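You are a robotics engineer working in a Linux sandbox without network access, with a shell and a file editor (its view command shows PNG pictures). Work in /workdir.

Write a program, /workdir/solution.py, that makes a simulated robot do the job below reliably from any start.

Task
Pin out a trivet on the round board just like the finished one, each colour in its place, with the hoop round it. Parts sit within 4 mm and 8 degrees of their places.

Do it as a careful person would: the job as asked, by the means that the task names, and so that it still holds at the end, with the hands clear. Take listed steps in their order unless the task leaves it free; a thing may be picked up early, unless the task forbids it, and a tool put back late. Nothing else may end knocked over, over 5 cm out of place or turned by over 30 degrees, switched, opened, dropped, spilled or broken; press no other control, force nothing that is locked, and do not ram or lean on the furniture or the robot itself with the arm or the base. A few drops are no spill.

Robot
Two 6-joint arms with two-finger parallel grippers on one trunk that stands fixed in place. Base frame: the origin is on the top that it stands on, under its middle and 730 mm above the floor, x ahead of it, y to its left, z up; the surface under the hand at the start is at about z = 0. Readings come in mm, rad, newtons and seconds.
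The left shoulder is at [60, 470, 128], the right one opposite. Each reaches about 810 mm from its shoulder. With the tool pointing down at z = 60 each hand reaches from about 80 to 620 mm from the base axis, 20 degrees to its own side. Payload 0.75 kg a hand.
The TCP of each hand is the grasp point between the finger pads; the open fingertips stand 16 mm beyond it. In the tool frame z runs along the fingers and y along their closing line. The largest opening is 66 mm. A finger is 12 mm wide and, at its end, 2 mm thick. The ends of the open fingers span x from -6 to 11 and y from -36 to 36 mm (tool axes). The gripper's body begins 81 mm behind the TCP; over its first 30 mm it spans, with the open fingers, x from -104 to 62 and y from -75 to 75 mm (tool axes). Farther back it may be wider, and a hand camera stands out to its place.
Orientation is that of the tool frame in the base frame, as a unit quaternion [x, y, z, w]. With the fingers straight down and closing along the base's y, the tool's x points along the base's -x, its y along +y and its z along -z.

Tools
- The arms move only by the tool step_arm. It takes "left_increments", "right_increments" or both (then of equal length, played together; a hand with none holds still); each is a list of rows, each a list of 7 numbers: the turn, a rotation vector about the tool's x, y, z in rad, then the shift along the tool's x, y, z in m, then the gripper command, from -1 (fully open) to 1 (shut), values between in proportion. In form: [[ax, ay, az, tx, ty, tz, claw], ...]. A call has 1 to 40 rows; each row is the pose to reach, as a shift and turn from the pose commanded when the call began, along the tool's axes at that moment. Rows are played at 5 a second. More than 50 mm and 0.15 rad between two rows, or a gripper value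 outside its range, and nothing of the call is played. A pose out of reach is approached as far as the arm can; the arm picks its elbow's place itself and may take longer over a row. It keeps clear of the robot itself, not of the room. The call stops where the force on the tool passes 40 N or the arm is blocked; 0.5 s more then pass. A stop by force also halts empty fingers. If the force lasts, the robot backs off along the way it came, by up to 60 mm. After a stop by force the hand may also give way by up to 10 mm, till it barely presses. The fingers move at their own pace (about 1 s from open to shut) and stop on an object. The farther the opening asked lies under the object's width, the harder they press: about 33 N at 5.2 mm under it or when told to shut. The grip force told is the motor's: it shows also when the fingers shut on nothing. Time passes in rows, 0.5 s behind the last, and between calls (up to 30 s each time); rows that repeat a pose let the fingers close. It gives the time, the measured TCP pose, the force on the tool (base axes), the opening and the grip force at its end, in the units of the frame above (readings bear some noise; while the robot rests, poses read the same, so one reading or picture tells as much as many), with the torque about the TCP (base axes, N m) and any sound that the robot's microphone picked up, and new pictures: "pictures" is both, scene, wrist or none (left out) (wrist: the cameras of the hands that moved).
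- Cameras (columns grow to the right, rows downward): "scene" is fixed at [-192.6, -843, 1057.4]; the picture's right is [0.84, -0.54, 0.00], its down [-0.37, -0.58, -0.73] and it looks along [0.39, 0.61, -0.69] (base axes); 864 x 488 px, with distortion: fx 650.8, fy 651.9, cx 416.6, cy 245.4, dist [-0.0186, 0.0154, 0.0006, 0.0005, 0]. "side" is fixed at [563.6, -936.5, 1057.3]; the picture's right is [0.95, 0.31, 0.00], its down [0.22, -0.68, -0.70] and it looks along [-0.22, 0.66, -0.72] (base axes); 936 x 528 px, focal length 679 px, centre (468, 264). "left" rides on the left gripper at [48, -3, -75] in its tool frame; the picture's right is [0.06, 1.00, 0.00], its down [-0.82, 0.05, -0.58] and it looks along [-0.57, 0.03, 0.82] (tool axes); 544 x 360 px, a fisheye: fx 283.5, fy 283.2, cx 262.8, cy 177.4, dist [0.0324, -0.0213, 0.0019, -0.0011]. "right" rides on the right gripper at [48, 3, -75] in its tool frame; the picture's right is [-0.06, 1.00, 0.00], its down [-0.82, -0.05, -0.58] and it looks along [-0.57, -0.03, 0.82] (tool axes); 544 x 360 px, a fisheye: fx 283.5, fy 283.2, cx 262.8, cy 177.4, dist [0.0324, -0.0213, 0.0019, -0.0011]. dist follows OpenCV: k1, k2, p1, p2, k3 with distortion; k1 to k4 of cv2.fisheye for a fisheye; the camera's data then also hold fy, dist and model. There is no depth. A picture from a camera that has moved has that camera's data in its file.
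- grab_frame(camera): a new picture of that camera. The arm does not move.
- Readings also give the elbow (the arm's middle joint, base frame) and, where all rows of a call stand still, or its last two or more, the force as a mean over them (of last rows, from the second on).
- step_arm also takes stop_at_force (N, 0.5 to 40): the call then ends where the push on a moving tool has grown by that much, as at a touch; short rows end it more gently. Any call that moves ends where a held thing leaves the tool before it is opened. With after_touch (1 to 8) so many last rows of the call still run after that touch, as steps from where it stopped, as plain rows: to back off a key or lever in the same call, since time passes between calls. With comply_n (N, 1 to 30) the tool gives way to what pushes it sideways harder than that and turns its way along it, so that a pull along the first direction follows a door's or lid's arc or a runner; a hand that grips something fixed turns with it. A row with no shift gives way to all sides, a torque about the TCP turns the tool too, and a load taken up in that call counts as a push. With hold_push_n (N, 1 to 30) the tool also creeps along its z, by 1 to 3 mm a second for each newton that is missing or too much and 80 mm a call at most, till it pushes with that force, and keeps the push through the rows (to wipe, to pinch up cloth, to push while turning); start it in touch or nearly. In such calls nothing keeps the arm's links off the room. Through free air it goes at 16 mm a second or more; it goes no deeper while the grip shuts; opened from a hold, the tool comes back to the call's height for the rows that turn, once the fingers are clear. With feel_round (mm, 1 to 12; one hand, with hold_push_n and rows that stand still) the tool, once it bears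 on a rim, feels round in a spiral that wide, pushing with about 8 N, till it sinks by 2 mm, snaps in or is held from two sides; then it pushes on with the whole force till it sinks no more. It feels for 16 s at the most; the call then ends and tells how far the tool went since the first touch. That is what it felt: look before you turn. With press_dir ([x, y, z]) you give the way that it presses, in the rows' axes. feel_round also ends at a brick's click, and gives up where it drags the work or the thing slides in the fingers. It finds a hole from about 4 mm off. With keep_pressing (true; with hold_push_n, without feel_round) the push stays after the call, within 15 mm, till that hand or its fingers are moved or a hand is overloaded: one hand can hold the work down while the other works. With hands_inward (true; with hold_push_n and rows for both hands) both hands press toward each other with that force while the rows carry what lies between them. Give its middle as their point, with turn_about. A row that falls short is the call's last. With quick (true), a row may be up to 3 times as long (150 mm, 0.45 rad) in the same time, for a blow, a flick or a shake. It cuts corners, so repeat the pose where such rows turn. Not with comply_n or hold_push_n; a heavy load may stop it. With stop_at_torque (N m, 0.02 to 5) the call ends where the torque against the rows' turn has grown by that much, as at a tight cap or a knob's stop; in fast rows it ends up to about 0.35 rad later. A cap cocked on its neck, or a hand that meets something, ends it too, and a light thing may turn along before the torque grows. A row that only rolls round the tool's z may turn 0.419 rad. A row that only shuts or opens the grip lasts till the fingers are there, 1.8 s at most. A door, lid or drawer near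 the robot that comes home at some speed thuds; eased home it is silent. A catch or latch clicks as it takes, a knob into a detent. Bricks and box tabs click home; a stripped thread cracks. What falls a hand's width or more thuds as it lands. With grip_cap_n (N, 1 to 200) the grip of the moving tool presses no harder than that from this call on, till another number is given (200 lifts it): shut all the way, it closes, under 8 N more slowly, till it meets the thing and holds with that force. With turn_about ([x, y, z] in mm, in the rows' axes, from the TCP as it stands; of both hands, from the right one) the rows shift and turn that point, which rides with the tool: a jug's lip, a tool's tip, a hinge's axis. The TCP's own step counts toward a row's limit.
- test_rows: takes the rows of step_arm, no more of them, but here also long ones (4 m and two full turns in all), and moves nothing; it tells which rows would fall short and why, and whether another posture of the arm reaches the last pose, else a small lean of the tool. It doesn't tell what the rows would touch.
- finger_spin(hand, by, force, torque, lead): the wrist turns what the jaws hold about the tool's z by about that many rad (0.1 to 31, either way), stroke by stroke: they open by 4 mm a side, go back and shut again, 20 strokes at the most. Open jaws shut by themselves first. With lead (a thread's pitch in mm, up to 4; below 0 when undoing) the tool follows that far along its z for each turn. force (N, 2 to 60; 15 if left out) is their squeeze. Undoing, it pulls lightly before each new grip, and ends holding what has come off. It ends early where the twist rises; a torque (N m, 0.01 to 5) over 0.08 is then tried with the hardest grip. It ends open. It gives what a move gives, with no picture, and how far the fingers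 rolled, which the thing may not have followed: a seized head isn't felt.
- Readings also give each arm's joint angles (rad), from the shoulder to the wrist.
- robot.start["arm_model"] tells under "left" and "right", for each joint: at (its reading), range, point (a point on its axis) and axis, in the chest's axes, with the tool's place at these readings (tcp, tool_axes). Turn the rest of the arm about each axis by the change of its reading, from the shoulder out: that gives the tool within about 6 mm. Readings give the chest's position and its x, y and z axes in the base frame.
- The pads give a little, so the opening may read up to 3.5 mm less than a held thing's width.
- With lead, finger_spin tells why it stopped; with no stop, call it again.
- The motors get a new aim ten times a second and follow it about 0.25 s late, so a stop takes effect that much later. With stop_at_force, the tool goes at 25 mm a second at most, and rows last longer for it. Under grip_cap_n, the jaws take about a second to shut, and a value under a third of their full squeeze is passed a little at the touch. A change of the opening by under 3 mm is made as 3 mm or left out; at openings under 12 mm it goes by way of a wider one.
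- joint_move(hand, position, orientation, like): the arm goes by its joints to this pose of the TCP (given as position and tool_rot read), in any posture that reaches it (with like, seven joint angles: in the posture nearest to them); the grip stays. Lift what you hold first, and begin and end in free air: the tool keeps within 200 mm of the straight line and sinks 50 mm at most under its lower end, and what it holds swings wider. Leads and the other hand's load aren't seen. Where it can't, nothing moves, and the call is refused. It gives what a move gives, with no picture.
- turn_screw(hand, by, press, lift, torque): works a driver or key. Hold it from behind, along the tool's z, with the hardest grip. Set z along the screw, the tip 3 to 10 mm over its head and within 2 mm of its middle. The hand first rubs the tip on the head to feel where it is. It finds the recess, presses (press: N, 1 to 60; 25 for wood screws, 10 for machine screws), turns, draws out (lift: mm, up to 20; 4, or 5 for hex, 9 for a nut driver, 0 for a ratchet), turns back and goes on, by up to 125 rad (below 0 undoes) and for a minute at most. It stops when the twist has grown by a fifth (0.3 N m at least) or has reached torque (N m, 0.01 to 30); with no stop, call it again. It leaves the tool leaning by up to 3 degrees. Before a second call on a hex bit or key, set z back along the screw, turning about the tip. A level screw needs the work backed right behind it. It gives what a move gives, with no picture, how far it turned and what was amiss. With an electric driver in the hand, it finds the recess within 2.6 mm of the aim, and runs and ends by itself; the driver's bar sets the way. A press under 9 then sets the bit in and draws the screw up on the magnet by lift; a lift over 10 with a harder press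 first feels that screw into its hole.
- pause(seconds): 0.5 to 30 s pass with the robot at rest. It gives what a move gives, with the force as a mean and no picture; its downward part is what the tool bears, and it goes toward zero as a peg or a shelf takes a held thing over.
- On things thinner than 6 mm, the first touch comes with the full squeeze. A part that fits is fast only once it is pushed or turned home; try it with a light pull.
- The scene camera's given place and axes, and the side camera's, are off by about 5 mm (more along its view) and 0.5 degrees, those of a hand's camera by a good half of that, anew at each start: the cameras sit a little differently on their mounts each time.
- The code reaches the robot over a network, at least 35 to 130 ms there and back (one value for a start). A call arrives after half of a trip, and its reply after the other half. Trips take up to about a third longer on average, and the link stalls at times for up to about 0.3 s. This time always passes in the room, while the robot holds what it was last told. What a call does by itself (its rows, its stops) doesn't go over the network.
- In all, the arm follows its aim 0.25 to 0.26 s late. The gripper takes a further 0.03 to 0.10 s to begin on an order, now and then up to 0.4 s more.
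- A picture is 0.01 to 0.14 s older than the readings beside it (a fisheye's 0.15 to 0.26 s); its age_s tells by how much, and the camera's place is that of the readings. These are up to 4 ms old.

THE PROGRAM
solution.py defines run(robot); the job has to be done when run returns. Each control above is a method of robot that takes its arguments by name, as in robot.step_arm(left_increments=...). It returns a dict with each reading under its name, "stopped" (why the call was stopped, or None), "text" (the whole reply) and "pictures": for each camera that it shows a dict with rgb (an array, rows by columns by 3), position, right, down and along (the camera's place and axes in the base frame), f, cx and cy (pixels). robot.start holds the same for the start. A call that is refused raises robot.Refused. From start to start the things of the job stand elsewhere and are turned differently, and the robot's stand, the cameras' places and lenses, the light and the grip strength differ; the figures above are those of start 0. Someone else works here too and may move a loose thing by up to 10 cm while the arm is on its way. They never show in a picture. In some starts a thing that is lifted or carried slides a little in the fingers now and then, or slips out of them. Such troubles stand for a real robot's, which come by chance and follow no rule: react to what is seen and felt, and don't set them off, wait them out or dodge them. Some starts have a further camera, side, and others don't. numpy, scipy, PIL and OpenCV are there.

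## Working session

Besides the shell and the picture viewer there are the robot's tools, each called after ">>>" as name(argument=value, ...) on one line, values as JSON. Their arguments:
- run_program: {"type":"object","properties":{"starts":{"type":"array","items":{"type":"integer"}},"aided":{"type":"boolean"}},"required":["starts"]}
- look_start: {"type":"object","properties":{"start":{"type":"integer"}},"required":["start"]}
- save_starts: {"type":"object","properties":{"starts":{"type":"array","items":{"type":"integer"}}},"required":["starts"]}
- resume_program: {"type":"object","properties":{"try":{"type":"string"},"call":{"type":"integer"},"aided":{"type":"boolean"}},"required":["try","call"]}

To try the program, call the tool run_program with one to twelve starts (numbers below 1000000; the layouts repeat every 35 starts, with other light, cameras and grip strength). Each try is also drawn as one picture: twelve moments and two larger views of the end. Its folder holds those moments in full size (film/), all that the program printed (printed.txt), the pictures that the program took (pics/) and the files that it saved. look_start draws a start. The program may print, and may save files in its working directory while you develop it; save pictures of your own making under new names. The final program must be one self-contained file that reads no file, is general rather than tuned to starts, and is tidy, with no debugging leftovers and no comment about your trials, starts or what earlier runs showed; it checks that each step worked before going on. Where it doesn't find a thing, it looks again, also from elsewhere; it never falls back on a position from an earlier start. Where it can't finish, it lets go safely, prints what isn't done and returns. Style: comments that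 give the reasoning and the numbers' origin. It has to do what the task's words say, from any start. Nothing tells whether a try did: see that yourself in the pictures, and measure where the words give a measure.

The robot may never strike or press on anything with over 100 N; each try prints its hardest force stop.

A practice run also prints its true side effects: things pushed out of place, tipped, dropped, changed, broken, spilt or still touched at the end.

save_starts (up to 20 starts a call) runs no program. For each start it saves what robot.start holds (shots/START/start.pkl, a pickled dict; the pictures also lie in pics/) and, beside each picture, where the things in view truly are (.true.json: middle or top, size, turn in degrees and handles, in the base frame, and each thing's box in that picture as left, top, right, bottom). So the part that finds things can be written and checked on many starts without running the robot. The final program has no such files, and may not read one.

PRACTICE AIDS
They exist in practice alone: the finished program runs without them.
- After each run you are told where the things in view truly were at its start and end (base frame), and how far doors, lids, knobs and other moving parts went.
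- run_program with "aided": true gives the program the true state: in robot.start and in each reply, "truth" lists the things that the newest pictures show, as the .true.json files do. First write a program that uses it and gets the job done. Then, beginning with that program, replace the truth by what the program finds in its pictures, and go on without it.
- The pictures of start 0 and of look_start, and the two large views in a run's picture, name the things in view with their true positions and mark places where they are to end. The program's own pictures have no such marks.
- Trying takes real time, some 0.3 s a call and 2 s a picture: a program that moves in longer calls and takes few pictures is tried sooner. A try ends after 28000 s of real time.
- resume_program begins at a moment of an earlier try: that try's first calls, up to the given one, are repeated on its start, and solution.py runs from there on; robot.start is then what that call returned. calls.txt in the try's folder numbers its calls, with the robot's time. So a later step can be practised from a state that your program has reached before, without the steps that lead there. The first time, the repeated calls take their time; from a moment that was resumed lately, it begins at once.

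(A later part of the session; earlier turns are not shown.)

>>> run_program(starts=[41,78,114,150,187,223,265,301,340,379,415,453], aided=true)

```text
start 41: the program ran to its end; ended at 1130 s after 438 calls; force stops 0; side effects: none; picture: runs/013_start41/film.png
truly, at the start (base frame, mm): striped rosette middle [398.0, 344.0, 25.0], turned 90.0 degrees; cream rosette middle [222.0, 344.0, 25.0], turned 90.0 degrees; red rosette middle [222.0, 255.0, 25.0], turned 77.0 degrees; black rosette middle [310.0, 388.0, 25.0], turned 90.0 degrees; cream rosette middle [398.0, 256.0, 25.0], turned 90.0 degrees; red rosette middle [310.0, 300.0, 25.0], turned 90.0 degrees; black rosette middle [310.0, 212.0, 25.0], turned 90.0 degrees; green bead middle [68.0, -75.0, 8.0], turned 59.0 degrees; cream bead middle [275.0, -174.0, 8.0], turned 138.0 degrees; green bead middle [189.0, -257.0, 18.0], turned 129.0 degrees; cream bead middle [399.0, 13.0, 8.0], turned 161.0 degrees; green bead middle [152.0, -107.0, 8.0], turned -164.0 degrees; cream bead middle [135.0, -312.0, 8.0], turned -78.0 degrees; striped border hoop middle [447.0, -265.0, 8.0], turned -141.0 degrees; finished trivet middle [575.0, 105.0, 114.0], turned -82.0 degrees
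truly, at the end (base frame, mm): striped rosette middle [279.0, 40.0, 21.0], turned 52.0 degrees; cream rosette middle [280.0, -17.0, 21.0], turned 86.0 degrees; red rosette middle [230.0, 68.0, 21.0], turned 57.0 degrees; black rosette middle [230.0, 12.0, 21.0], turned 43.0 degrees; cream rosette middle [279.0, 97.0, 21.0], turned 78.0 degrees; red rosette middle [329.0, 12.0, 21.0], turned 54.0 degrees; black rosette middle [330.0, 68.0, 21.0], turned 82.0 degrees; green bead middle [205.0, 40.0, 26.0], turned 14.0 degrees; cream bead middle [242.0, 105.0, 26.0], turned 161.0 degrees; green bead middle [318.0, -25.0, 26.0], turned 134.0 degrees; cream bead middle [356.0, 40.0, 26.0], turned 158.0 degrees; green bead middle [318.0, 106.0, 26.0], turned 171.0 degrees; cream bead middle [243.0, -25.0, 26.0], turned -80.0 degrees; striped border hoop middle [280.0, 41.0, 26.0], turned -95.0 degrees; narrow openwork band middle [340.0, -720.0, 15.0], turned -90.0 degrees; black lantern band middle [165.0, -715.0, 15.0], turned -90.0 degrees
Trying again for the cream bead: the cream bead is no longer where it was.
The trivet is pinned out, with the hoop round it.

start 78: the program ran to its end; ended at 862 s after 349 calls; force stops 0; side effects: none; picture: runs/013_start78/film.png
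truly, at the start (base frame, mm): striped rosette middle [398.0, 344.0, 25.0], turned 90.0 degrees; cream rosette middle [222.0, 344.0, 25.0], turned 90.0 degrees; red rosette middle [222.0, 256.0, 25.0], turned 90.0 degrees; black rosette middle [310.0, 388.0, 25.0], turned 90.0 degrees; cream rosette middle [397.0, 256.0, 25.0], turned 86.0 degrees; red rosette middle [310.0, 300.0, 25.0], turned 90.0 degrees; black rosette middle [310.0, 212.0, 25.0], turned 90.0 degrees; green bead middle [26.0, -268.0, 8.0], turned 17.0 degrees; cream bead middle [426.0, 1.0, 8.0], turned 1.0 degrees; green bead middle [150.0, 64.0, 8.0], turned 146.0 degrees; cream bead middle [435.0, -361.0, 8.0], turned -95.0 degrees; green bead middle [222.0, -416.0, 8.0], turned 102.0 degrees; cream bead middle [302.0, -344.0, 8.0], turned 176.0 degrees; striped border hoop middle [413.0, -215.0, 8.0], turned 93.0 degrees; narrow openwork band middle [340.0, -720.0, 15.0], turned -90.0 degrees; finished trivet middle [551.0, 91.0, 114.0], turned -89.0 degrees
truly, at the end (base frame, mm): striped rosette middle [280.0, 41.0, 21.0], turned 47.0 degrees; cream rosette middle [279.0, -17.0, 21.0], turned 89.0 degrees; red rosette middle [231.0, 68.0, 21.0], turned 70.0 degrees; black rosette middle [231.0, 11.0, 21.0], turned 42.0 degrees; cream rosette middle [280.0, 97.0, 21.0], turned 91.0 degrees; red rosette middle [329.0, 12.0, 21.0], turned -10.0 degrees; black rosette middle [330.0, 68.0, 21.0], turned 80.0 degrees; green bead middle [205.0, 40.0, 26.0], turned -14.0 degrees; cream bead middle [355.0, 40.0, 26.0], turned 110.0 degrees; green bead middle [317.0, 105.0, 26.0], turned 70.0 degrees; cream bead middle [243.0, -25.0, 26.0], turned -61.0 degrees; green bead middle [318.0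, -25.0, 26.0], turned 147.0 degrees; cream bead middle [242.0, 105.0, 26.0], turned -128.0 degrees; striped border hoop middle [280.0, 40.0, 26.0], turned 148.0 degrees; narrow openwork band middle [340.0, -720.0, 15.0], turned -90.0 degrees; black lantern band middle [165.0, -715.0, 15.0], turned -90.0 degrees
The trivet is pinned out, with the hoop round it.

start 114: the program ran to its end; ended at 1043 s after 412 calls; force stops 0; side effects: none; picture: runs/013_start114/film.png
truly, at the start (base frame, mm): striped rosette middle [348.0, 344.0, 25.0], turned 90.0 degrees; cream rosette middle [172.0, 344.0, 25.0], turned 90.0 degrees; red rosette middle [172.0, 256.0, 25.0], turned 90.0 degrees; black rosette middle [260.0, 388.0, 25.0], turned 90.0 degrees; cream rosette middle [348.0, 256.0, 25.0], turned 90.0 degrees; red rosette middle [259.0, 300.0, 25.0], turned 88.0 degrees; black rosette middle [260.0, 212.0, 25.0], turned 90.0 degrees; green bead middle [345.0, 74.0, 8.0], turned -31.0 degrees; cream bead middle [110.0, 84.0, 8.0], turned 62.0 degrees; green bead middle [96.0, -212.0, 8.0], turned 135.0 degrees; cream bead middle [10.0, -307.0, 8.0], turned 149.0 degrees; green bead middle [112.0, 38.0, 8.0], turned 138.0 degrees; cream bead middle [435.0, -320.0, 8.0], turned -48.0 degrees; striped border hoop middle [291.0, -226.0, 8.0], turned 92.0 degrees; finished trivet middle [515.0, 2.0, 114.0], turned -90.0 degrees
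truly, at the end (base frame, mm): striped rosette middle [230.0, 40.0, 21.0], turned 48.0 degrees; cream rosette middle [230.0, -16.0, 21.0], turned 82.0 degrees; red rosette middle [181.0, 68.0, 21.0], turned 78.0 degrees; black rosette middle [181.0, 11.0, 21.0], turned 33.0 degrees; cream rosette middle [230.0, 97.0, 21.0], turned 70.0 degrees; red rosette middle [279.0, 12.0, 21.0], turned 51.0 degrees; black rosette middle [279.0, 69.0, 21.0], turned 85.0 degrees; green bead middle [268.0, 105.0, 26.0], turned -118.0 degrees; cream bead middle [306.0, 40.0, 26.0], turned -10.0 degrees; green bead middle [267.0, -26.0, 26.0], turned 104.0 degrees; cream bead middle [193.0, 105.0, 26.0], turned 83.0 degrees; green bead middle [154.0, 40.0, 26.0], turned -95.0 degrees; cream bead middle [193.0, -25.0, 26.0], turned -22.0 degrees; striped border hoop middle [229.0, 41.0, 26.0], turned 133.0 degrees; narrow openwork band middle [290.0, -720.0, 15.0], turned -90.0 degrees; black lantern band middle [115.0, -715.0, 15.0], turned -90.0 degrees
The trivet is pinned out, with the hoop round it.

start 150: the program ran to its end; ended at 1177 s after 421 calls; force stops 3, the hardest at 40 N; side effects: none; picture: runs/013_start150/film.png
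truly, at the start (base frame, mm): striped rosette middle [398.0, 344.0, 25.0], turned 90.0 degrees; cream rosette middle [222.0, 344.0, 25.0], turned 90.0 degrees; red rosette middle [222.0, 256.0, 25.0], turned 90.0 degrees; black rosette middle [310.0, 388.0, 25.0], turned 90.0 degrees; cream rosette middle [398.0, 256.0, 25.0], turned 90.0 degrees; red rosette middle [310.0, 300.0, 25.0], turned 90.0 degrees; black rosette middle [310.0, 212.0, 25.0], turned 90.0 degrees; green bead middle [42.0, -168.0, 8.0], turned -174.0 degrees; cream bead middle [112.0, -137.0, 8.0], turned 103.0 degrees; green bead middle [139.0, -362.0, 8.0], turned 60.0 degrees; cream bead middle [392.0, -362.0, 8.0], turned -62.0 degrees; green bead middle [194.0, -123.0, 18.0], turned 174.0 degrees; cream bead middle [128.0, -318.0, 8.0], turned -66.0 degrees; striped border hoop middle [339.0, -175.0, 8.0], turned 87.0 degrees; finished trivet middle [585.0, 33.0, 114.0], turned -80.0 degrees
truly, at the end (base frame, mm): striped rosette middle [279.0, 40.0, 21.0], turned 47.0 degrees; cream rosette middle [279.0, -17.0, 21.0], turned 79.0 degrees; red rosette middle [230.0, 68.0, 21.0], turned 62.0 degrees; black rosette middle [231.0, 11.0, 21.0], turned 43.0 degrees; cream rosette middle [281.0, 98.0, 21.0], turned 65.0 degrees; red rosette middle [330.0, 12.0, 21.0], turned 53.0 degrees; black rosette middle [329.0, 69.0, 21.0], turned 84.0 degrees; green bead middle [205.0, 40.0, 26.0], turned -163.0 degrees; cream bead middle [355.0, 40.0, 26.0], turned 82.0 degrees; green bead middle [318.0, -25.0, 26.0], turned 124.0 degrees; cream bead middle [242.0, -25.0, 26.0], turned -61.0 degrees; green bead middle [318.0, 105.0, 26.0], turned 82.0 degrees; cream bead middle [242.0,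 105.0, 26.0], turned -159.0 degrees; striped border hoop middle [280.0, 39.0, 26.0], turned 106.0 degrees; black lantern band middle [165.0, -715.0, 15.0], turned -90.0 degrees; narrow openwork band middle [340.0, -720.0, 15.0], turned -90.0 degrees
Trying again for the green bead: the left arm was stopped: stopped in row 7 (left hand): the force on the tool passed its limit at 40 N (the readings are from after the stop); the commanded pose is now the measured one.
Trying again for the green bead: the left arm was stopped: stopped in row 7 (left hand): the force on the tool passed its limit at 40 N (the readings are from after the stop); the commanded pose is now the measured one.
Trying again for the cream bead: the right arm was stopped: stopped in row 6 (right hand): the force on the tool passed its limit at 40 N (the readings are from after the stop); the commanded pose is now the measured one.
Trying again for the cream bead: the cream bead is no longer where it was.
Trying again for the green bead: the right arm was stopped: it fell short.
Trying again for the green bead: the right arm was stopped: it fell short.
Trying again for the green bead: the right arm was stopped: it fell short.
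Trying again for the green bead: the right arm was stopped: it fell short.
Trying again for the green bead: the right arm was stopped: it fell short.
The trivet is pinned out, with the hoop round it.

start 187: the program ran to its end; ended at 901 s after 347 calls; force stops 1, the hardest at 40 N; side effects: none; picture: runs/013_start187/film.png
truly, at the start (base frame, mm): striped rosette middle [398.0, 344.0, 25.0], turned 90.0 degrees; cream rosette middle [222.0, 344.0, 25.0], turned 90.0 degrees; red rosette middle [222.0, 256.0, 25.0], turned 94.0 degrees; black rosette middle [310.0, 388.0, 25.0], turned 90.0 degrees; cream rosette middle [398.0, 256.0, 25.0], turned 90.0 degrees; red rosette middle [310.0, 300.0, 25.0], turned 90.0 degrees; black rosette middle [310.0, 212.0, 25.0], turned 90.0 degrees; green bead middle [403.0, 25.0, 8.0], turned 138.0 degrees; cream bead middle [74.0, -247.0, 8.0], turned 18.0 degrees; green bead middle [218.0, -126.0, 18.0], turned 28.0 degrees; cream bead middle [83.0, 5.0, 8.0], turned -133.0 degrees; green bead middle [236.0, -420.0, 8.0], turned -145.0 degrees; cream bead middle [176.0, -42.0, 8.0], turned 131.0 degrees; striped border hoop middle [408.0, -251.0, 8.0], turned 37.0 degrees; narrow openwork band middle [340.0, -720.0, 15.0], turned -90.0 degrees; black lantern band middle [165.0, -715.0, 15.0], turned -90.0 degrees
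truly, at the end (base frame, mm): striped rosette middle [280.0, 40.0, 21.0], turned 48.0 degrees; cream rosette middle [280.0, -17.0, 21.0], turned 83.0 degrees; red rosette middle [230.0, 69.0, 21.0], turned 82.0 degrees; black rosette middle [231.0, 11.0, 21.0], turned 35.0 degrees; cream rosette middle [280.0, 96.0, 21.0], turned 102.0 degrees; red rosette middle [329.0, 12.0, 21.0], turned 44.0 degrees; black rosette middle [330.0, 69.0, 21.0], turned 85.0 degrees; green bead middle [317.0, 105.0, 26.0], turned 106.0 degrees; cream bead middle [243.0, -25.0, 26.0], turned -7.0 degrees; green bead middle [204.0, 39.0, 26.0], turned 12.0 degrees; cream bead middle [242.0, 106.0, 26.0], turned 178.0 degrees; green bead middle [317.0, -25.0, 26.0], turned -100.0 degrees; cream bead middle [356.0, 40.0, 26.0], turned 177.0 degrees; striped border hoop middle [280.0, 40.0, 26.0], turned 109.0 degrees; narrow openwork band middle [340.0, -720.0, 15.0], turned -90.0 degrees; black lantern band middle [165.0, -715.0, 15.0], turned -90.0 degrees
Trying again for the green bead: the right arm was stopped: stopped in row 5 (right hand): the force on the tool passed its limit at 40 N (the readings are from after the stop); the commanded pose is now the measured one.
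The trivet is pinned out, with the hoop round it.

start 223: the program ran to its end; ended at 869 s after 332 calls; force stops 0; side effects: none; picture: runs/013_start223/film.png
truly, at the start (base frame, mm): striped rosette middle [398.0, 344.0, 25.0], turned 90.0 degrees; cream rosette middle [222.0, 344.0, 25.0], turned 90.0 degrees; red rosette middle [222.0, 256.0, 25.0], turned 90.0 degrees; black rosette middle [310.0, 388.0, 25.0], turned 90.0 degrees; cream rosette middle [398.0, 256.0, 25.0], turned 90.0 degrees; red rosette middle [310.0, 300.0, 25.0], turned 90.0 degrees; black rosette middle [310.0, 212.0, 25.0], turned 90.0 degrees; green bead middle [398.0, -344.0, 8.0], turned 5.0 degrees; cream bead middle [204.0, -54.0, 8.0], turned 26.0 degrees; green bead middle [86.0, 108.0, 8.0], turned 35.0 degrees; cream bead middle [426.0, -35.0, 8.0], turned 118.0 degrees; green bead middle [57.0, -123.0, 8.0], turned 81.0 degrees; cream bead middle [166.0, -381.0, 8.0], turned -13.0 degrees; striped border hoop middle [341.0, -200.0, 8.0], turned 86.0 degrees; finished trivet middle [559.0, 50.0, 114.0], turned -86.0 degrees
truly, at the end (base frame, mm): striped rosette middle [281.0, 40.0, 21.0], turned 48.0 degrees; cream rosette middle [280.0, -17.0, 21.0], turned 79.0 degrees; red rosette middle [231.0, 68.0, 21.0], turned 82.0 degrees; black rosette middle [230.0, 11.0, 21.0], turned 40.0 degrees; cream rosette middle [280.0, 97.0, 21.0], turned 73.0 degrees; red rosette middle [329.0, 11.0, 21.0], turned 63.0 degrees; black rosette middle [330.0, 69.0, 21.0], turned 80.0 degrees; green bead middle [318.0, -26.0, 26.0], turned 38.0 degrees; cream bead middle [243.0, 105.0, 26.0], turned 99.0 degrees; green bead middle [318.0, 105.0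, 26.0], turned -37.0 degrees; cream bead middle [355.0, 40.0, 26.0], turned 155.0 degrees; green bead middle [205.0, 40.0, 26.0], turned -7.0 degrees; cream bead middle [242.0, -25.0, 26.0], turned 18.0 degrees; striped border hoop middle [281.0, 40.0, 26.0], turned 106.0 degrees; black lantern band middle [165.0, -715.0, 15.0], turned -90.0 degrees; narrow openwork band middle [340.0, -720.0, 15.0], turned -90.0 degrees
Trying again for the cream bead: the right arm was stopped: it fell short.
Trying again for the cream bead: the right arm was stopped: it fell short.
The trivet is pinned out, with the hoop round it.

start 265: the program ran to its end; ended at 899 s after 360 calls; force stops 0; side effects: none; picture: runs/013_start265/film.png
truly, at the start (base frame, mm): striped rosette middle [399.0, 344.0, 25.0], turned 87.0 degrees; cream rosette middle [222.0, 344.0, 25.0], turned 90.0 degrees; red rosette middle [222.0, 256.0, 25.0], turned 90.0 degrees; black rosette middle [310.0, 388.0, 25.0], turned 90.0 degrees; cream rosette middle [398.0, 256.0, 25.0], turned 90.0 degrees; red rosette middle [310.0, 300.0, 25.0], turned 90.0 degrees; black rosette middle [310.0, 212.0, 25.0], turned 90.0 degrees; green bead middle [91.0, -9.0, 8.0], turned -131.0 degrees; cream bead middle [106.0, -299.0, 8.0], turned 56.0 degrees; green bead middle [174.0, -51.0, 8.0], turned 51.0 degrees; cream bead middle [208.0, -308.0, 18.0], turned 162.0 degrees; green bead middle [250.0, -389.0, 8.0], turned 53.0 degrees; cream bead middle [315.0, -127.0, 8.0], turned -110.0 degrees; striped border hoop middle [400.0, -287.0, 8.0], turned -14.0 degrees; finished trivet middle [526.0, 14.0, 114.0], turned -65.0 degrees
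truly, at the end (base frame, mm): striped rosette middle [280.0, 40.0, 21.0], turned 44.0 degrees; cream rosette middle [279.0, -17.0, 21.0], turned 46.0 degrees; red rosette middle [230.0, 68.0, 21.0], turned 149.0 degrees; black rosette middle [230.0, 12.0, 21.0], turned 37.0 degrees; cream rosette middle [281.0, 97.0, 21.0], turned 63.0 degrees; red rosette middle [329.0, 12.0, 21.0], turned 60.0 degrees; black rosette middle [330.0, 69.0, 21.0], turned 97.0 degrees; green bead middle [204.0, 40.0, 26.0], turned 167.0 degrees; cream bead middle [243.0, -25.0, 26.0], turned 30.0 degrees; green bead middle [318.0, 105.0, 26.0], turned 78.0 degrees; cream bead middle [242.0, 105.0, 26.0], turned -171.0 degrees; green bead middle [318.0, -25.0, 26.0], turned 95.0 degrees; cream bead middle [355.0, 40.0, 26.0], turned -104.0 degrees; striped border hoop middle [279.0, 40.0, 26.0], turned -8.0 degrees; narrow openwork band middle [340.0, -720.0, 15.0], turned -90.0 degrees; black lantern band middle [165.0, -715.0, 15.0], turned -90.0 degrees
Trying again for the cream rosette: the left arm was stopped: stopped in row 7 (left hand): the held thing left the tool; the commanded pose is now the measured one.
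Trying again for the striped hoop: no hand can get at the striped hoop.
Trying again for the striped hoop: no hand can get at the striped hoop.
The trivet is pinned out, with the hoop round it.

start 301: the program ran to its end; ended at 963 s after 375 calls; force stops 0; side effects: none; picture: runs/013_start301/film.png
truly, at the start (base frame, mm): striped rosette middle [398.0, 344.0, 25.0], turned 90.0 degrees; cream rosette middle [222.0, 344.0, 25.0], turned 90.0 degrees; red rosette middle [222.0, 256.0, 25.0], turned 90.0 degrees; black rosette middle [310.0, 388.0, 25.0], turned 90.0 degrees; cream rosette middle [398.0, 256.0, 25.0], turned 90.0 degrees; red rosette middle [310.0, 300.0, 25.0], turned 90.0 degrees; black rosette middle [310.0, 212.0, 25.0], turned 90.0 degrees; green bead middle [423.0, 114.0, 8.0], turned -61.0 degrees; cream bead middle [133.0, 17.0, 8.0], turned -73.0 degrees; green bead middle [117.0, -100.0, 8.0], turned 165.0 degrees; cream bead middle [205.0, -153.0, 18.0], turned 61.0 degrees; green bead middle [33.0, -124.0, 8.0], turned -94.0 degrees; cream bead middle [263.0, -124.0, 8.0], turned -12.0 degrees; striped border hoop middle [397.0, -293.0, 8.0], turned 88.0 degrees; narrow openwork band middle [340.0, -720.0, 15.0], turned -90.0 degrees; black lantern band middle [165.0, -715.0, 15.0], turned -90.0 degrees
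truly, at the end (base frame, mm): striped rosette middle [280.0, 41.0, 21.0], turned 46.0 degrees; cream rosette middle [279.0, -17.0, 21.0], turned 87.0 degrees; red rosette middle [231.0, 69.0, 21.0], turned 63.0 degrees; black rosette middle [231.0, 11.0, 21.0], turned 36.0 degrees; cream rosette middle [280.0, 97.0, 21.0], turned 77.0 degrees; red rosette middle [330.0, 11.0, 21.0], turned 55.0 degrees; black rosette middle [329.0, 69.0, 21.0], turned 79.0 degrees; green bead middle [318.0, 105.0, 26.0], turned -73.0 degrees; cream bead middle [242.0, 105.0, 26.0], turned -112.0 degrees; green bead middle [205.0, 39.0, 26.0], turned -168.0 degrees; cream bead middle [242.0, -25.0, 26.0], turned 43.0 degrees; green bead middle [318.0, -25.0, 26.0], turned 5.0 degrees; cream bead middle [356.0, 40.0, 26.0], turned 3.0 degrees; striped border hoop middle [280.0, 41.0, 26.0], turned 125.0 degrees; narrow openwork band middle [340.0, -720.0, 15.0], turned -90.0 degrees; black lantern band middle [165.0, -715.0, 15.0], turned -90.0 degrees
The trivet is pinned out, with the hoop round it.

start 340: the program ran to its end; ended at 926 s after 369 calls; force stops 0; side effects: none; picture: runs/013_start340/film.png
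truly, at the start (base frame, mm): striped rosette middle [348.0, 344.0, 25.0], turned 90.0 degrees; cream rosette middle [172.0, 344.0, 25.0], turned 90.0 degrees; red rosette middle [172.0, 256.0, 25.0], turned 90.0 degrees; black rosette middle [260.0, 388.0, 25.0], turned 90.0 degrees; cream rosette middle [348.0, 256.0, 25.0], turned 90.0 degrees; red rosette middle [260.0, 300.0, 25.0], turned 90.0 degrees; black rosette middle [260.0, 212.0, 25.0], turned 90.0 degrees; green bead middle [129.0, -46.0, 8.0], turned -44.0 degrees; cream bead middle [-35.0, -329.0, 8.0], turned -37.0 degrees; green bead middle [93.0, 46.0, 8.0], turned -58.0 degrees; cream bead middle [-19.0, -215.0, 8.0], turned 74.0 degrees; green bead middle [79.0, -37.0, 8.0], turned 109.0 degrees; cream bead middle [53.0, -205.0, 8.0], turned -125.0 degrees; striped border hoop middle [332.0, -306.0, 8.0], turned 36.0 degrees; narrow openwork band middle [290.0, -720.0, 15.0], turned -90.0 degrees; black lantern band middle [115.0, -715.0, 15.0], turned -90.0 degrees
truly, at the end (base frame, mm): striped rosette middle [230.0, 40.0, 21.0], turned 42.0 degrees; cream rosette middle [230.0, -17.0, 21.0], turned 94.0 degrees; red rosette middle [180.0, 68.0, 21.0], turned 76.0 degrees; black rosette middle [180.0, 11.0, 21.0], turned 43.0 degrees; cream rosette middle [230.0, 97.0, 21.0], turned 82.0 degrees; red rosette middle [280.0, 11.0, 21.0], turned 52.0 degrees; black rosette middle [279.0, 69.0, 21.0], turned 82.0 degrees; green bead middle [155.0, 40.0, 26.0], turned 32.0 degrees; cream bead middle [193.0, -25.0, 26.0], turned -76.0 degrees; green bead middle [267.0, 105.0, 26.0], turned -165.0 degrees; cream bead middle [192.0, 105.0, 26.0], turned 36.0 degrees; green bead middle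 [268.0, -25.0, 26.0], turned -105.0 degrees; cream bead middle [305.0, 40.0, 26.0], turned -154.0 degrees; striped border hoop middle [229.0, 39.0, 26.0], turned 69.0 degrees; narrow openwork band middle [290.0, -720.0, 15.0], turned -90.0 degrees; black lantern band middle [115.0, -715.0, 15.0], turned -90.0 degrees
The trivet is pinned out, with the hoop round it.

start 379: the program ran to its end; ended at 961 s after 380 calls; force stops 0; side effects: none; picture: runs/013_start379/film.png
truly, at the start (base frame, mm): striped rosette middle [398.0, 344.0, 25.0], turned 90.0 degrees; cream rosette middle [222.0, 344.0, 25.0], turned 90.0 degrees; red rosette middle [222.0, 256.0, 25.0], turned 90.0 degrees; black rosette middle [310.0, 388.0, 25.0], turned 90.0 degrees; cream rosette middle [398.0, 256.0, 25.0], turned 90.0 degrees; red rosette middle [310.0, 300.0, 25.0], turned 90.0 degrees; black rosette middle [310.0, 212.0, 25.0], turned 90.0 degrees; green bead middle [389.0, 84.0, 8.0], turned -123.0 degrees; cream bead middle [106.0, 114.0, 8.0], turned -21.0 degrees; green bead middle [101.0, -32.0, 8.0], turned 6.0 degrees; cream bead middle [170.0, 3.0, 8.0], turned 121.0 degrees; green bead middle [272.0, -309.0, 8.0], turned 160.0 degrees; cream bead middle [105.0, -73.0, 8.0], turned 76.0 degrees; striped border hoop middle [501.0, -219.0, 8.0], turned -7.0 degrees; narrow openwork band middle [340.0, -720.0, 15.0], turned -90.0 degrees; black lantern band middle [165.0, -715.0, 15.0], turned -90.0 degrees
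truly, at the end (base frame, mm): striped rosette middle [280.0, 40.0, 21.0], turned 46.0 degrees; cream rosette middle [280.0, -17.0, 21.0], turned 88.0 degrees; red rosette middle [230.0, 69.0, 21.0], turned 80.0 degrees; black rosette middle [231.0, 11.0, 21.0], turned 41.0 degrees; cream rosette middle [280.0, 97.0, 21.0], turned 75.0 degrees; red rosette middle [329.0, 11.0, 21.0], turned 43.0 degrees; black rosette middle [330.0, 68.0, 21.0], turned 83.0 degrees; green bead middle [317.0, 105.0, 26.0], turned 166.0 degrees; cream bead middle [242.0, 105.0, 26.0], turned -9.0 degrees; green bead middle [205.0, 40.0, 26.0], turned -76.0 degrees; cream bead middle [355.0, 40.0, 26.0], turned 163.0 degrees; green bead middle [318.0, -25.0, 26.0], turned -179.0 degrees; cream bead middle [242.0, -25.0, 26.0], turned 103.0 degrees; striped border hoop middle [279.0, 39.0, 26.0], turned 37.0 degrees; narrow openwork band middle [340.0, -720.0, 15.0], turned -90.0 degrees; black lantern band middle [165.0, -715.0, 15.0], turned -90.0 degrees
Trying again for the green bead: the green bead is no longer where it was.
The trivet is pinned out, with the hoop round it.

start 415: the program ran to its end; ended at 994 s after 370 calls; force stops 0; side effects: none; picture: runs/013_start415/film.png
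truly, at the start (base frame, mm): striped rosette middle [398.0, 344.0, 25.0], turned 90.0 degrees; cream rosette middle [222.0, 344.0, 25.0], turned 90.0 degrees; red rosette middle [222.0, 256.0, 25.0], turned 91.0 degrees; black rosette middle [311.0, 388.0, 25.0], turned 90.0 degrees; cream rosette middle [398.0, 256.0, 25.0], turned 90.0 degrees; red rosette middle [310.0, 300.0, 25.0], turned 90.0 degrees; black rosette middle [310.0, 212.0, 25.0], turned 90.0 degrees; green bead middle [277.0, -136.0, 8.0], turned -68.0 degrees; cream bead middle [96.0, 41.0, 8.0], turned 71.0 degrees; green bead middle [307.0, -368.0, 8.0], turned 49.0 degrees; cream bead middle [130.0, -361.0, 8.0], turned 74.0 degrees; green bead middle [351.0, -76.0, 8.0], turned 67.0 degrees; cream bead middle [116.0, -267.0, 8.0], turned -5.0 degrees; striped border hoop middle [457.0, -305.0, 8.0], turned 164.0 degrees; finished trivet middle [495.0, 4.0, 114.0], turned -82.0 degrees
truly, at the end (base frame, mm): striped rosette middle [280.0, 40.0, 21.0], turned 49.0 degrees; cream rosette middle [280.0, -17.0, 21.0], turned 76.0 degrees; red rosette middle [231.0, 69.0, 21.0], turned 65.0 degrees; black rosette middle [230.0, 12.0, 21.0], turned 41.0 degrees; cream rosette middle [281.0, 97.0, 21.0], turned 61.0 degrees; red rosette middle [330.0, 12.0, 21.0], turned 58.0 degrees; black rosette middle [329.0, 69.0, 21.0], turned 93.0 degrees; green bead middle [204.0, 40.0, 26.0], turned -49.0 degrees; cream bead middle [355.0, 40.0, 26.0], turned -164.0 degrees; green bead middle [318.0, -25.0, 26.0], turned 79.0 degrees; cream bead middle [242.0, -25.0, 26.0], turned 95.0 degrees; green bead middle [318.0, 105.0, 26.0], turned 67.0 degrees; cream bead middle [243.0, 105.0, 26.0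], turned 56.0 degrees; striped border hoop middle [279.0, 39.0, 26.0], turned 157.0 degrees; black lantern band middle [165.0, -715.0, 15.0], turned -90.0 degrees; narrow openwork band middle [340.0, -720.0, 15.0], turned -90.0 degrees
Trying again for the cream bead: the right arm was stopped: it fell short.
Trying again for the cream bead: the right arm was stopped: it fell short.
Trying again for the cream bead: the right arm was stopped: it fell short.
Trying again for the cream bead: the right arm was stopped: it fell short.
The trivet is pinned out, with the hoop round it.

start 453: the program ran to its end; ended at 876 s after 342 calls; force stops 0; side effects: none; picture: runs/013_start453/film.png
truly, at the start (base frame, mm): striped rosette middle [448.0, 344.0, 25.0], turned 90.0 degrees; cream rosette middle [272.0, 344.0, 25.0], turned 90.0 degrees; red rosette middle [272.0, 256.0, 25.0], turned 90.0 degrees; black rosette middle [360.0, 388.0, 25.0], turned 90.0 degrees; cream rosette middle [448.0, 256.0, 25.0], turned 90.0 degrees; red rosette middle [360.0, 300.0, 25.0], turned 90.0 degrees; black rosette middle [360.0, 212.0, 25.0], turned 90.0 degrees; green bead middle [199.0, -346.0, 8.0], turned -132.0 degrees; cream bead middle [361.0, -348.0, 8.0], turned -129.0 degrees; green bead middle [441.0, -60.0, 8.0], turned 9.0 degrees; cream bead middle [184.0, -105.0, 8.0], turned -133.0 degrees; green bead middle [258.0, -177.0, 18.0], turned 7.0 degrees; cream bead middle [97.0, -190.0, 8.0], turned -29.0 degrees; striped border hoop middle [539.0, -267.0, 8.0], turned -34.0 degrees; finished trivet middle [634.0, 30.0, 114.0], turned -83.0 degrees
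truly, at the end (base frame, mm): striped rosette middle [330.0, 41.0, 21.0], turned 48.0 degrees; cream rosette middle [329.0, -18.0, 21.0], turned 71.0 degrees; red rosette middle [280.0, 69.0, 21.0], turned 66.0 degrees; black rosette middle [280.0, 12.0, 21.0], turned 44.0 degrees; cream rosette middle [330.0, 98.0, 21.0], turned 71.0 degrees; red rosette middle [379.0, 11.0, 21.0], turned 36.0 degrees; black rosette middle [379.0, 69.0, 21.0], turned 73.0 degrees; green bead middle [368.0, -25.0, 26.0], turned -121.0 degrees; cream bead middle [292.0, -26.0, 26.0], turned -96.0 degrees; green bead middle [368.0, 105.0, 26.0], turned 171.0 degrees; cream bead middle [406.0, 40.0, 26.0], turned -106.0 degrees; green bead middle [254.0, 40.0, 26.0], turned 19.0 degrees; cream bead middle [293.0, 105.0, 26.0], turned -64.0 degrees; striped border hoop middle [329.0, 39.0, 26.0], turned -6.0 degrees; black lantern band middle [215.0, -715.0, 15.0], turned -90.0 degrees; narrow openwork band middle [390.0, -720.0, 15.0], turned -90.0 degrees
The trivet is pinned out, with the hoop round it.
```

```bash
cd /workdir; for s in 150 187; do echo == $s; grep -B7 -A1 -E "STOP stopped" runs/013_start$s/trace.txt | grep -v TROUBLE | cut -c1-170; done
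```

```text
== 150
 201    503    notice gB[194,-122,14]0.85
 202    506    notice gB[193,-124,16]0.93 sH[339,-175,8]0.83
 202    506   inspect [ 197.5 -122.5   11.4] -> green bead [ 193.5 -123.9   17.5] t0 m0.88 [true green [194.0, -123.0, 18.0] t0]
 202    506   grasp left hold [ 3.  0. 13.] tilt 12 turn 5 direct
 206    528    settle True 1 [-0.6  1.2 -0.1]
 210    533    settle True 3 [ 0.4 -0.7 -0.7]
 211    540    load [ 2.9 -1.9 12.3] [9.3 0.2] m0.89 sw-0.1 w21.3 new at [ 194.1 -124.5   17.5] t3 [true green [195.0, -124.0, 18.0] t0]
 212    542    STOP stopped in row 7 (left hand): the force on the tool passed its limit at 40 N (the readings are from after the stop); the commanded pose is now the mea
 218    563    notice gB[195,-123,13]0.87
 219    566    notice gB[194,-125,15]0.97 sH[338,-175,9]0.83
 219    566   inspect [ 193.5 -123.9   17.5] -> green bead [ 194.5 -125.    17.5] t0 m0.91 [true green [195.0, -124.0, 18.0] t0]
 219    566   grasp left hold [ 3.  0. 13.] tilt 12 turn -24 direct
 223    586    settle True 1 [-0.1 -0.2  0.8]
 229    594    settle False 5 [ 1.   0.7 -1.5]
 230    597    load [-1.5 -0.3 11.6] [9.7 0.1] m1.00 sw-0.0 w17.1 new at [ 195.3 -127.7   17.3] t2 [true green [196.0, -127.0, 18.0] t0]
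 231    599    STOP stopped in row 7 (left hand): the force on the tool passed its limit at 40 N (the readings are from after the stop); the commanded pose is now the mea
--
 265    717    load [ 3.5  0.  10.9] [-14.3   0. ] m0.93 sw1.0 w17.1 same at [248.2  93.8  55.3] t1 [true cream [249.0, 95.0, 56.0] t3]
 265    717    shift [-0.3  0.2 -0.2]
 267    719    load [ 3.5  0.  10.9] [-14.3   0. ] m0.93 sw1.0 w17.1 same at [239.9 103.8  48.6] t1 [true cream [241.0, 104.0, 50.0] t4]
 267    719    shift [-1.5  1.3 -0.9]
 268    720    settle True 1 [-0.   0.4 -0.9]
 272    728    settle False 2 [-0.1  0.3 -4.1]
 273    728    load [ 5.5 -0.2  3.9] [-32.7   0.5] m0.90 sw1.0 w17.1 new at [240.6 105.2  36.2] t17 [true cream [242.0, 106.0, 37.0] t16]
 274    730    STOP stopped in row 6 (right hand): the force on the tool passed its limit at 40 N (the readings are from after the stop); the commanded pose is now the me
== 187
 244    631 DONE cream bead [true cream [242.0, 106.0, 26.0] t0]
 244    631 FILL green bead [206.3  36.3  25.5]
 246    642    notice gB[219,-129,14]0.92
 247    645    notice gB[218,-131,16]0.98
 247    645   inspect [ 221.2 -132.5   14.2] -> green bead [ 218.  -131.1   17.5] t0 m0.93 [true green [218.0, -126.0, 18.0] t0]
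 247    645   grasp right hold [ 3.  0. 11.] tilt 0 turn -4 direct
 249    651    settle True 1 [-0.   0.4 -1.2]
 252    656    STOP stopped in row 5 (right hand): the force on the tool passed its limit at 40 N (the readings are from after the stop); the commanded pose is now the me
```

```bash
cd /workdir && for s in 150 223 415; do echo == $s; grep -B2 -E "STOP None" runs/013_start$s/trace.txt | grep -v -E "TROUBLE|^--" | sed "s/right hand out of reach, approached as far as the arm can//" | cut -c1-150; done; for s in 41 78 114 150 187 223 265 301 340 379 415 453; do f=runs/013_start$s/trace.txt; echo $s $(grep -c NOSHOW $f) noshow $(grep -c SETDOWN $f) setdown $(grep -c FALSE $f) false $(grep -c "insert False" $f) insF $(grep -c -- "-> None" $f) none $(tail -1 $f); done
```

```text
== 150
 335    901   inspect [ 138.6 -362.8    8.9] -> green bead [ 138.4 -363.     7.6] t0 m0.94 [true green [139.0, -362.0, 8.0] t0]
 335    901   grasp right hold [ 3.  0. 11.] tilt -12 turn -2 direct
 336    905    STOP None [('', "row 10 (row 10: the arm would meet the robot's body; short by 2.0 mm and 0.052 rad)")]
 340    924   inspect [ 138.4 -363.     7.6] -> green bead [ 138.2 -362.8    7.7] t0 m0.93 [true green [139.0, -362.0, 8.0] t0]
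 340    924   grasp right hold [ 3.  0. 11.] tilt -12 turn 3 direct
 341    928    STOP None [('', "row 11 (row 11: the arm would meet the robot's body; short by 4.0 mm and 0.14 rad)")]
 345    948   inspect [ 138.2 -362.8    7.7] -> green bead [ 138.2 -362.9    7.7] t0 m0.94 [true green [139.0, -362.0, 8.0] t0]
 345    948   grasp right hold [ 3.  0. 13.] tilt -18 turn -23 direct
 346    953    STOP None [('', "row 13 (row 13: the arm would meet the robot's body; short by 1.0 mm and 0.07 rad)")]
 350    972   inspect [ 138.2 -362.9    7.7] -> green bead [ 138.2 -362.9    7.6] t0 m0.93 [true green [139.0, -362.0, 8.0] t0]
 350    972   grasp right hold [ 3.  0. 11.] tilt -12 turn 9 direct
 351    976    STOP None [('', "row 10 (row 10: the arm would meet the robot's body; short by 2.0 mm and 0.087 rad)")]
 355    996   inspect [ 138.2 -362.9    7.6] -> green bead [ 138.2 -362.7    7.7] t0 m0.93 [true green [139.0, -362.0, 8.0] t0]
 355    996   grasp right hold [ 3.  0. 11.] tilt -12 turn 6 direct
 356   1000    STOP None [('', "row 10 (row 10: the arm would meet the robot's body; short by 2.0 mm and 0.052 rad)")]
== 223
 260    679   inspect [ 168.4 -380.2   11.7] -> cream bead [ 166.  -381.7    7.7] t0 m0.94 [true cream [166.0, -381.0, 8.0] t0]
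 260    679   grasp right hold [ 3.  0. 11.] tilt -12 turn -6 direct
 261    684    STOP None [('', "row 14 (row 14: the arm would meet the robot's body; short by 3.0 mm and 0.14 rad)")]
 265    701   inspect [ 166.  -381.7    7.7] -> cream bead [ 166.1 -381.7    7.6] t0 m0.95 [true cream [166.0, -381.0, 8.0] t0]
 265    701   grasp right hold [ 3.  0. 11.] tilt -6 turn 25 direct
 266    705    STOP None [('', "row 10 (row 10: the arm would meet the robot's body; short by 4.0 mm and 0.14 rad)")]
== 415
 272    694   inspect [ 137.5 -359.4   10.3] -> cream bead [ 134.6 -360.8    7.5] t0 m0.93 [true cream [130.0, -361.0, 8.0] t0]
 272    694   grasp right hold [ 3.  0. 11.] tilt -12 turn 1 direct
 273    698    STOP None [('', "row 7 (row 7: the arm would meet the robot's body; short by 2.0 mm and 0.07 rad)")]
 277    718   inspect [ 134.6 -360.8    7.5] -> cream bead [ 135.1 -360.6    7.4] t0 m0.96 [true cream [130.0, -361.0, 8.0] t0]
 277    718   grasp right hold [ 3.  0. 11.] tilt -12 turn -3 direct
 278    722    STOP None [('', "row 8 (row 8: the arm would meet the robot's body; short by 3.0 mm and 0.14 rad)")]
 282    742   inspect [ 135.1 -360.6    7.4] -> cream bead [ 134.9 -360.6    7.3] t0 m0.92 [true cream [130.0, -361.0, 8.0] t0]
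 282    742   grasp right hold [ 3.  0. 11.] tilt -12 turn 4 direct
 283    746    STOP None [('', "row 8 (row 8: the arm would meet the robot's body; short by 3.0 mm and 0.122 rad)")]
 287    766   inspect [ 134.9 -360.6    7.3] -> cream bead [ 135.1 -361.     7.4] t0 m0.95 [true cream [130.0, -361.0, 8.0] t0]
 287    766   grasp right hold [ 3.  0. 13.] tilt -12 turn -21 direct
 288    771    STOP None [('', "row 9 (row 9: the arm would meet the robot's body; short by 3.0 mm and 0.122 rad)")]
41 1 noshow 5 setdown 0 false 5 insF 1 none 438 1130 END real 1092s cpu 94s pictures 186
78 0 noshow 0 setdown 0 false 0 insF 0 none 349 862 END real 841s cpu 52s pictures 147
114 2 noshow 2 setdown 1 false 2 insF 0 none 412 1043 END real 1029s cpu 75s pictures 170
150 1 noshow 1 setdown 0 false 0 insF 1 none 421 1177 END real 1107s cpu 91s pictures 182
187 1 noshow 1 setdown 0 false 1 insF 0 none 347 901 END real 886s cpu 63s pictures 156
223 2 noshow 0 setdown 0 false 0 insF 0 none 332 869 END real 851s cpu 60s pictures 154
265 0 noshow 1 setdown 0 false 1 insF 0 none 360 899 END real 910s cpu 67s pictures 160
301 1 noshow 2 setdown 0 false 2 insF 0 none 375 962 END real 936s cpu 63s pictures 160
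340 0 noshow 0 setdown 1 false 0 insF 1 none 369 926 END real 909s cpu 65s pictures 150
379 0 noshow 1 setdown 0 false 0 insF 1 none 380 961 END real 955s cpu 78s pictures 162
415 1 noshow 1 setdown 0 false 0 insF 0 none 370 994 END real 970s cpu 71s pictures 162
453 0 noshow 1 setdown 0 false 1 insF 0 none 342 876 END real 854s cpu 54s pictures 153
```

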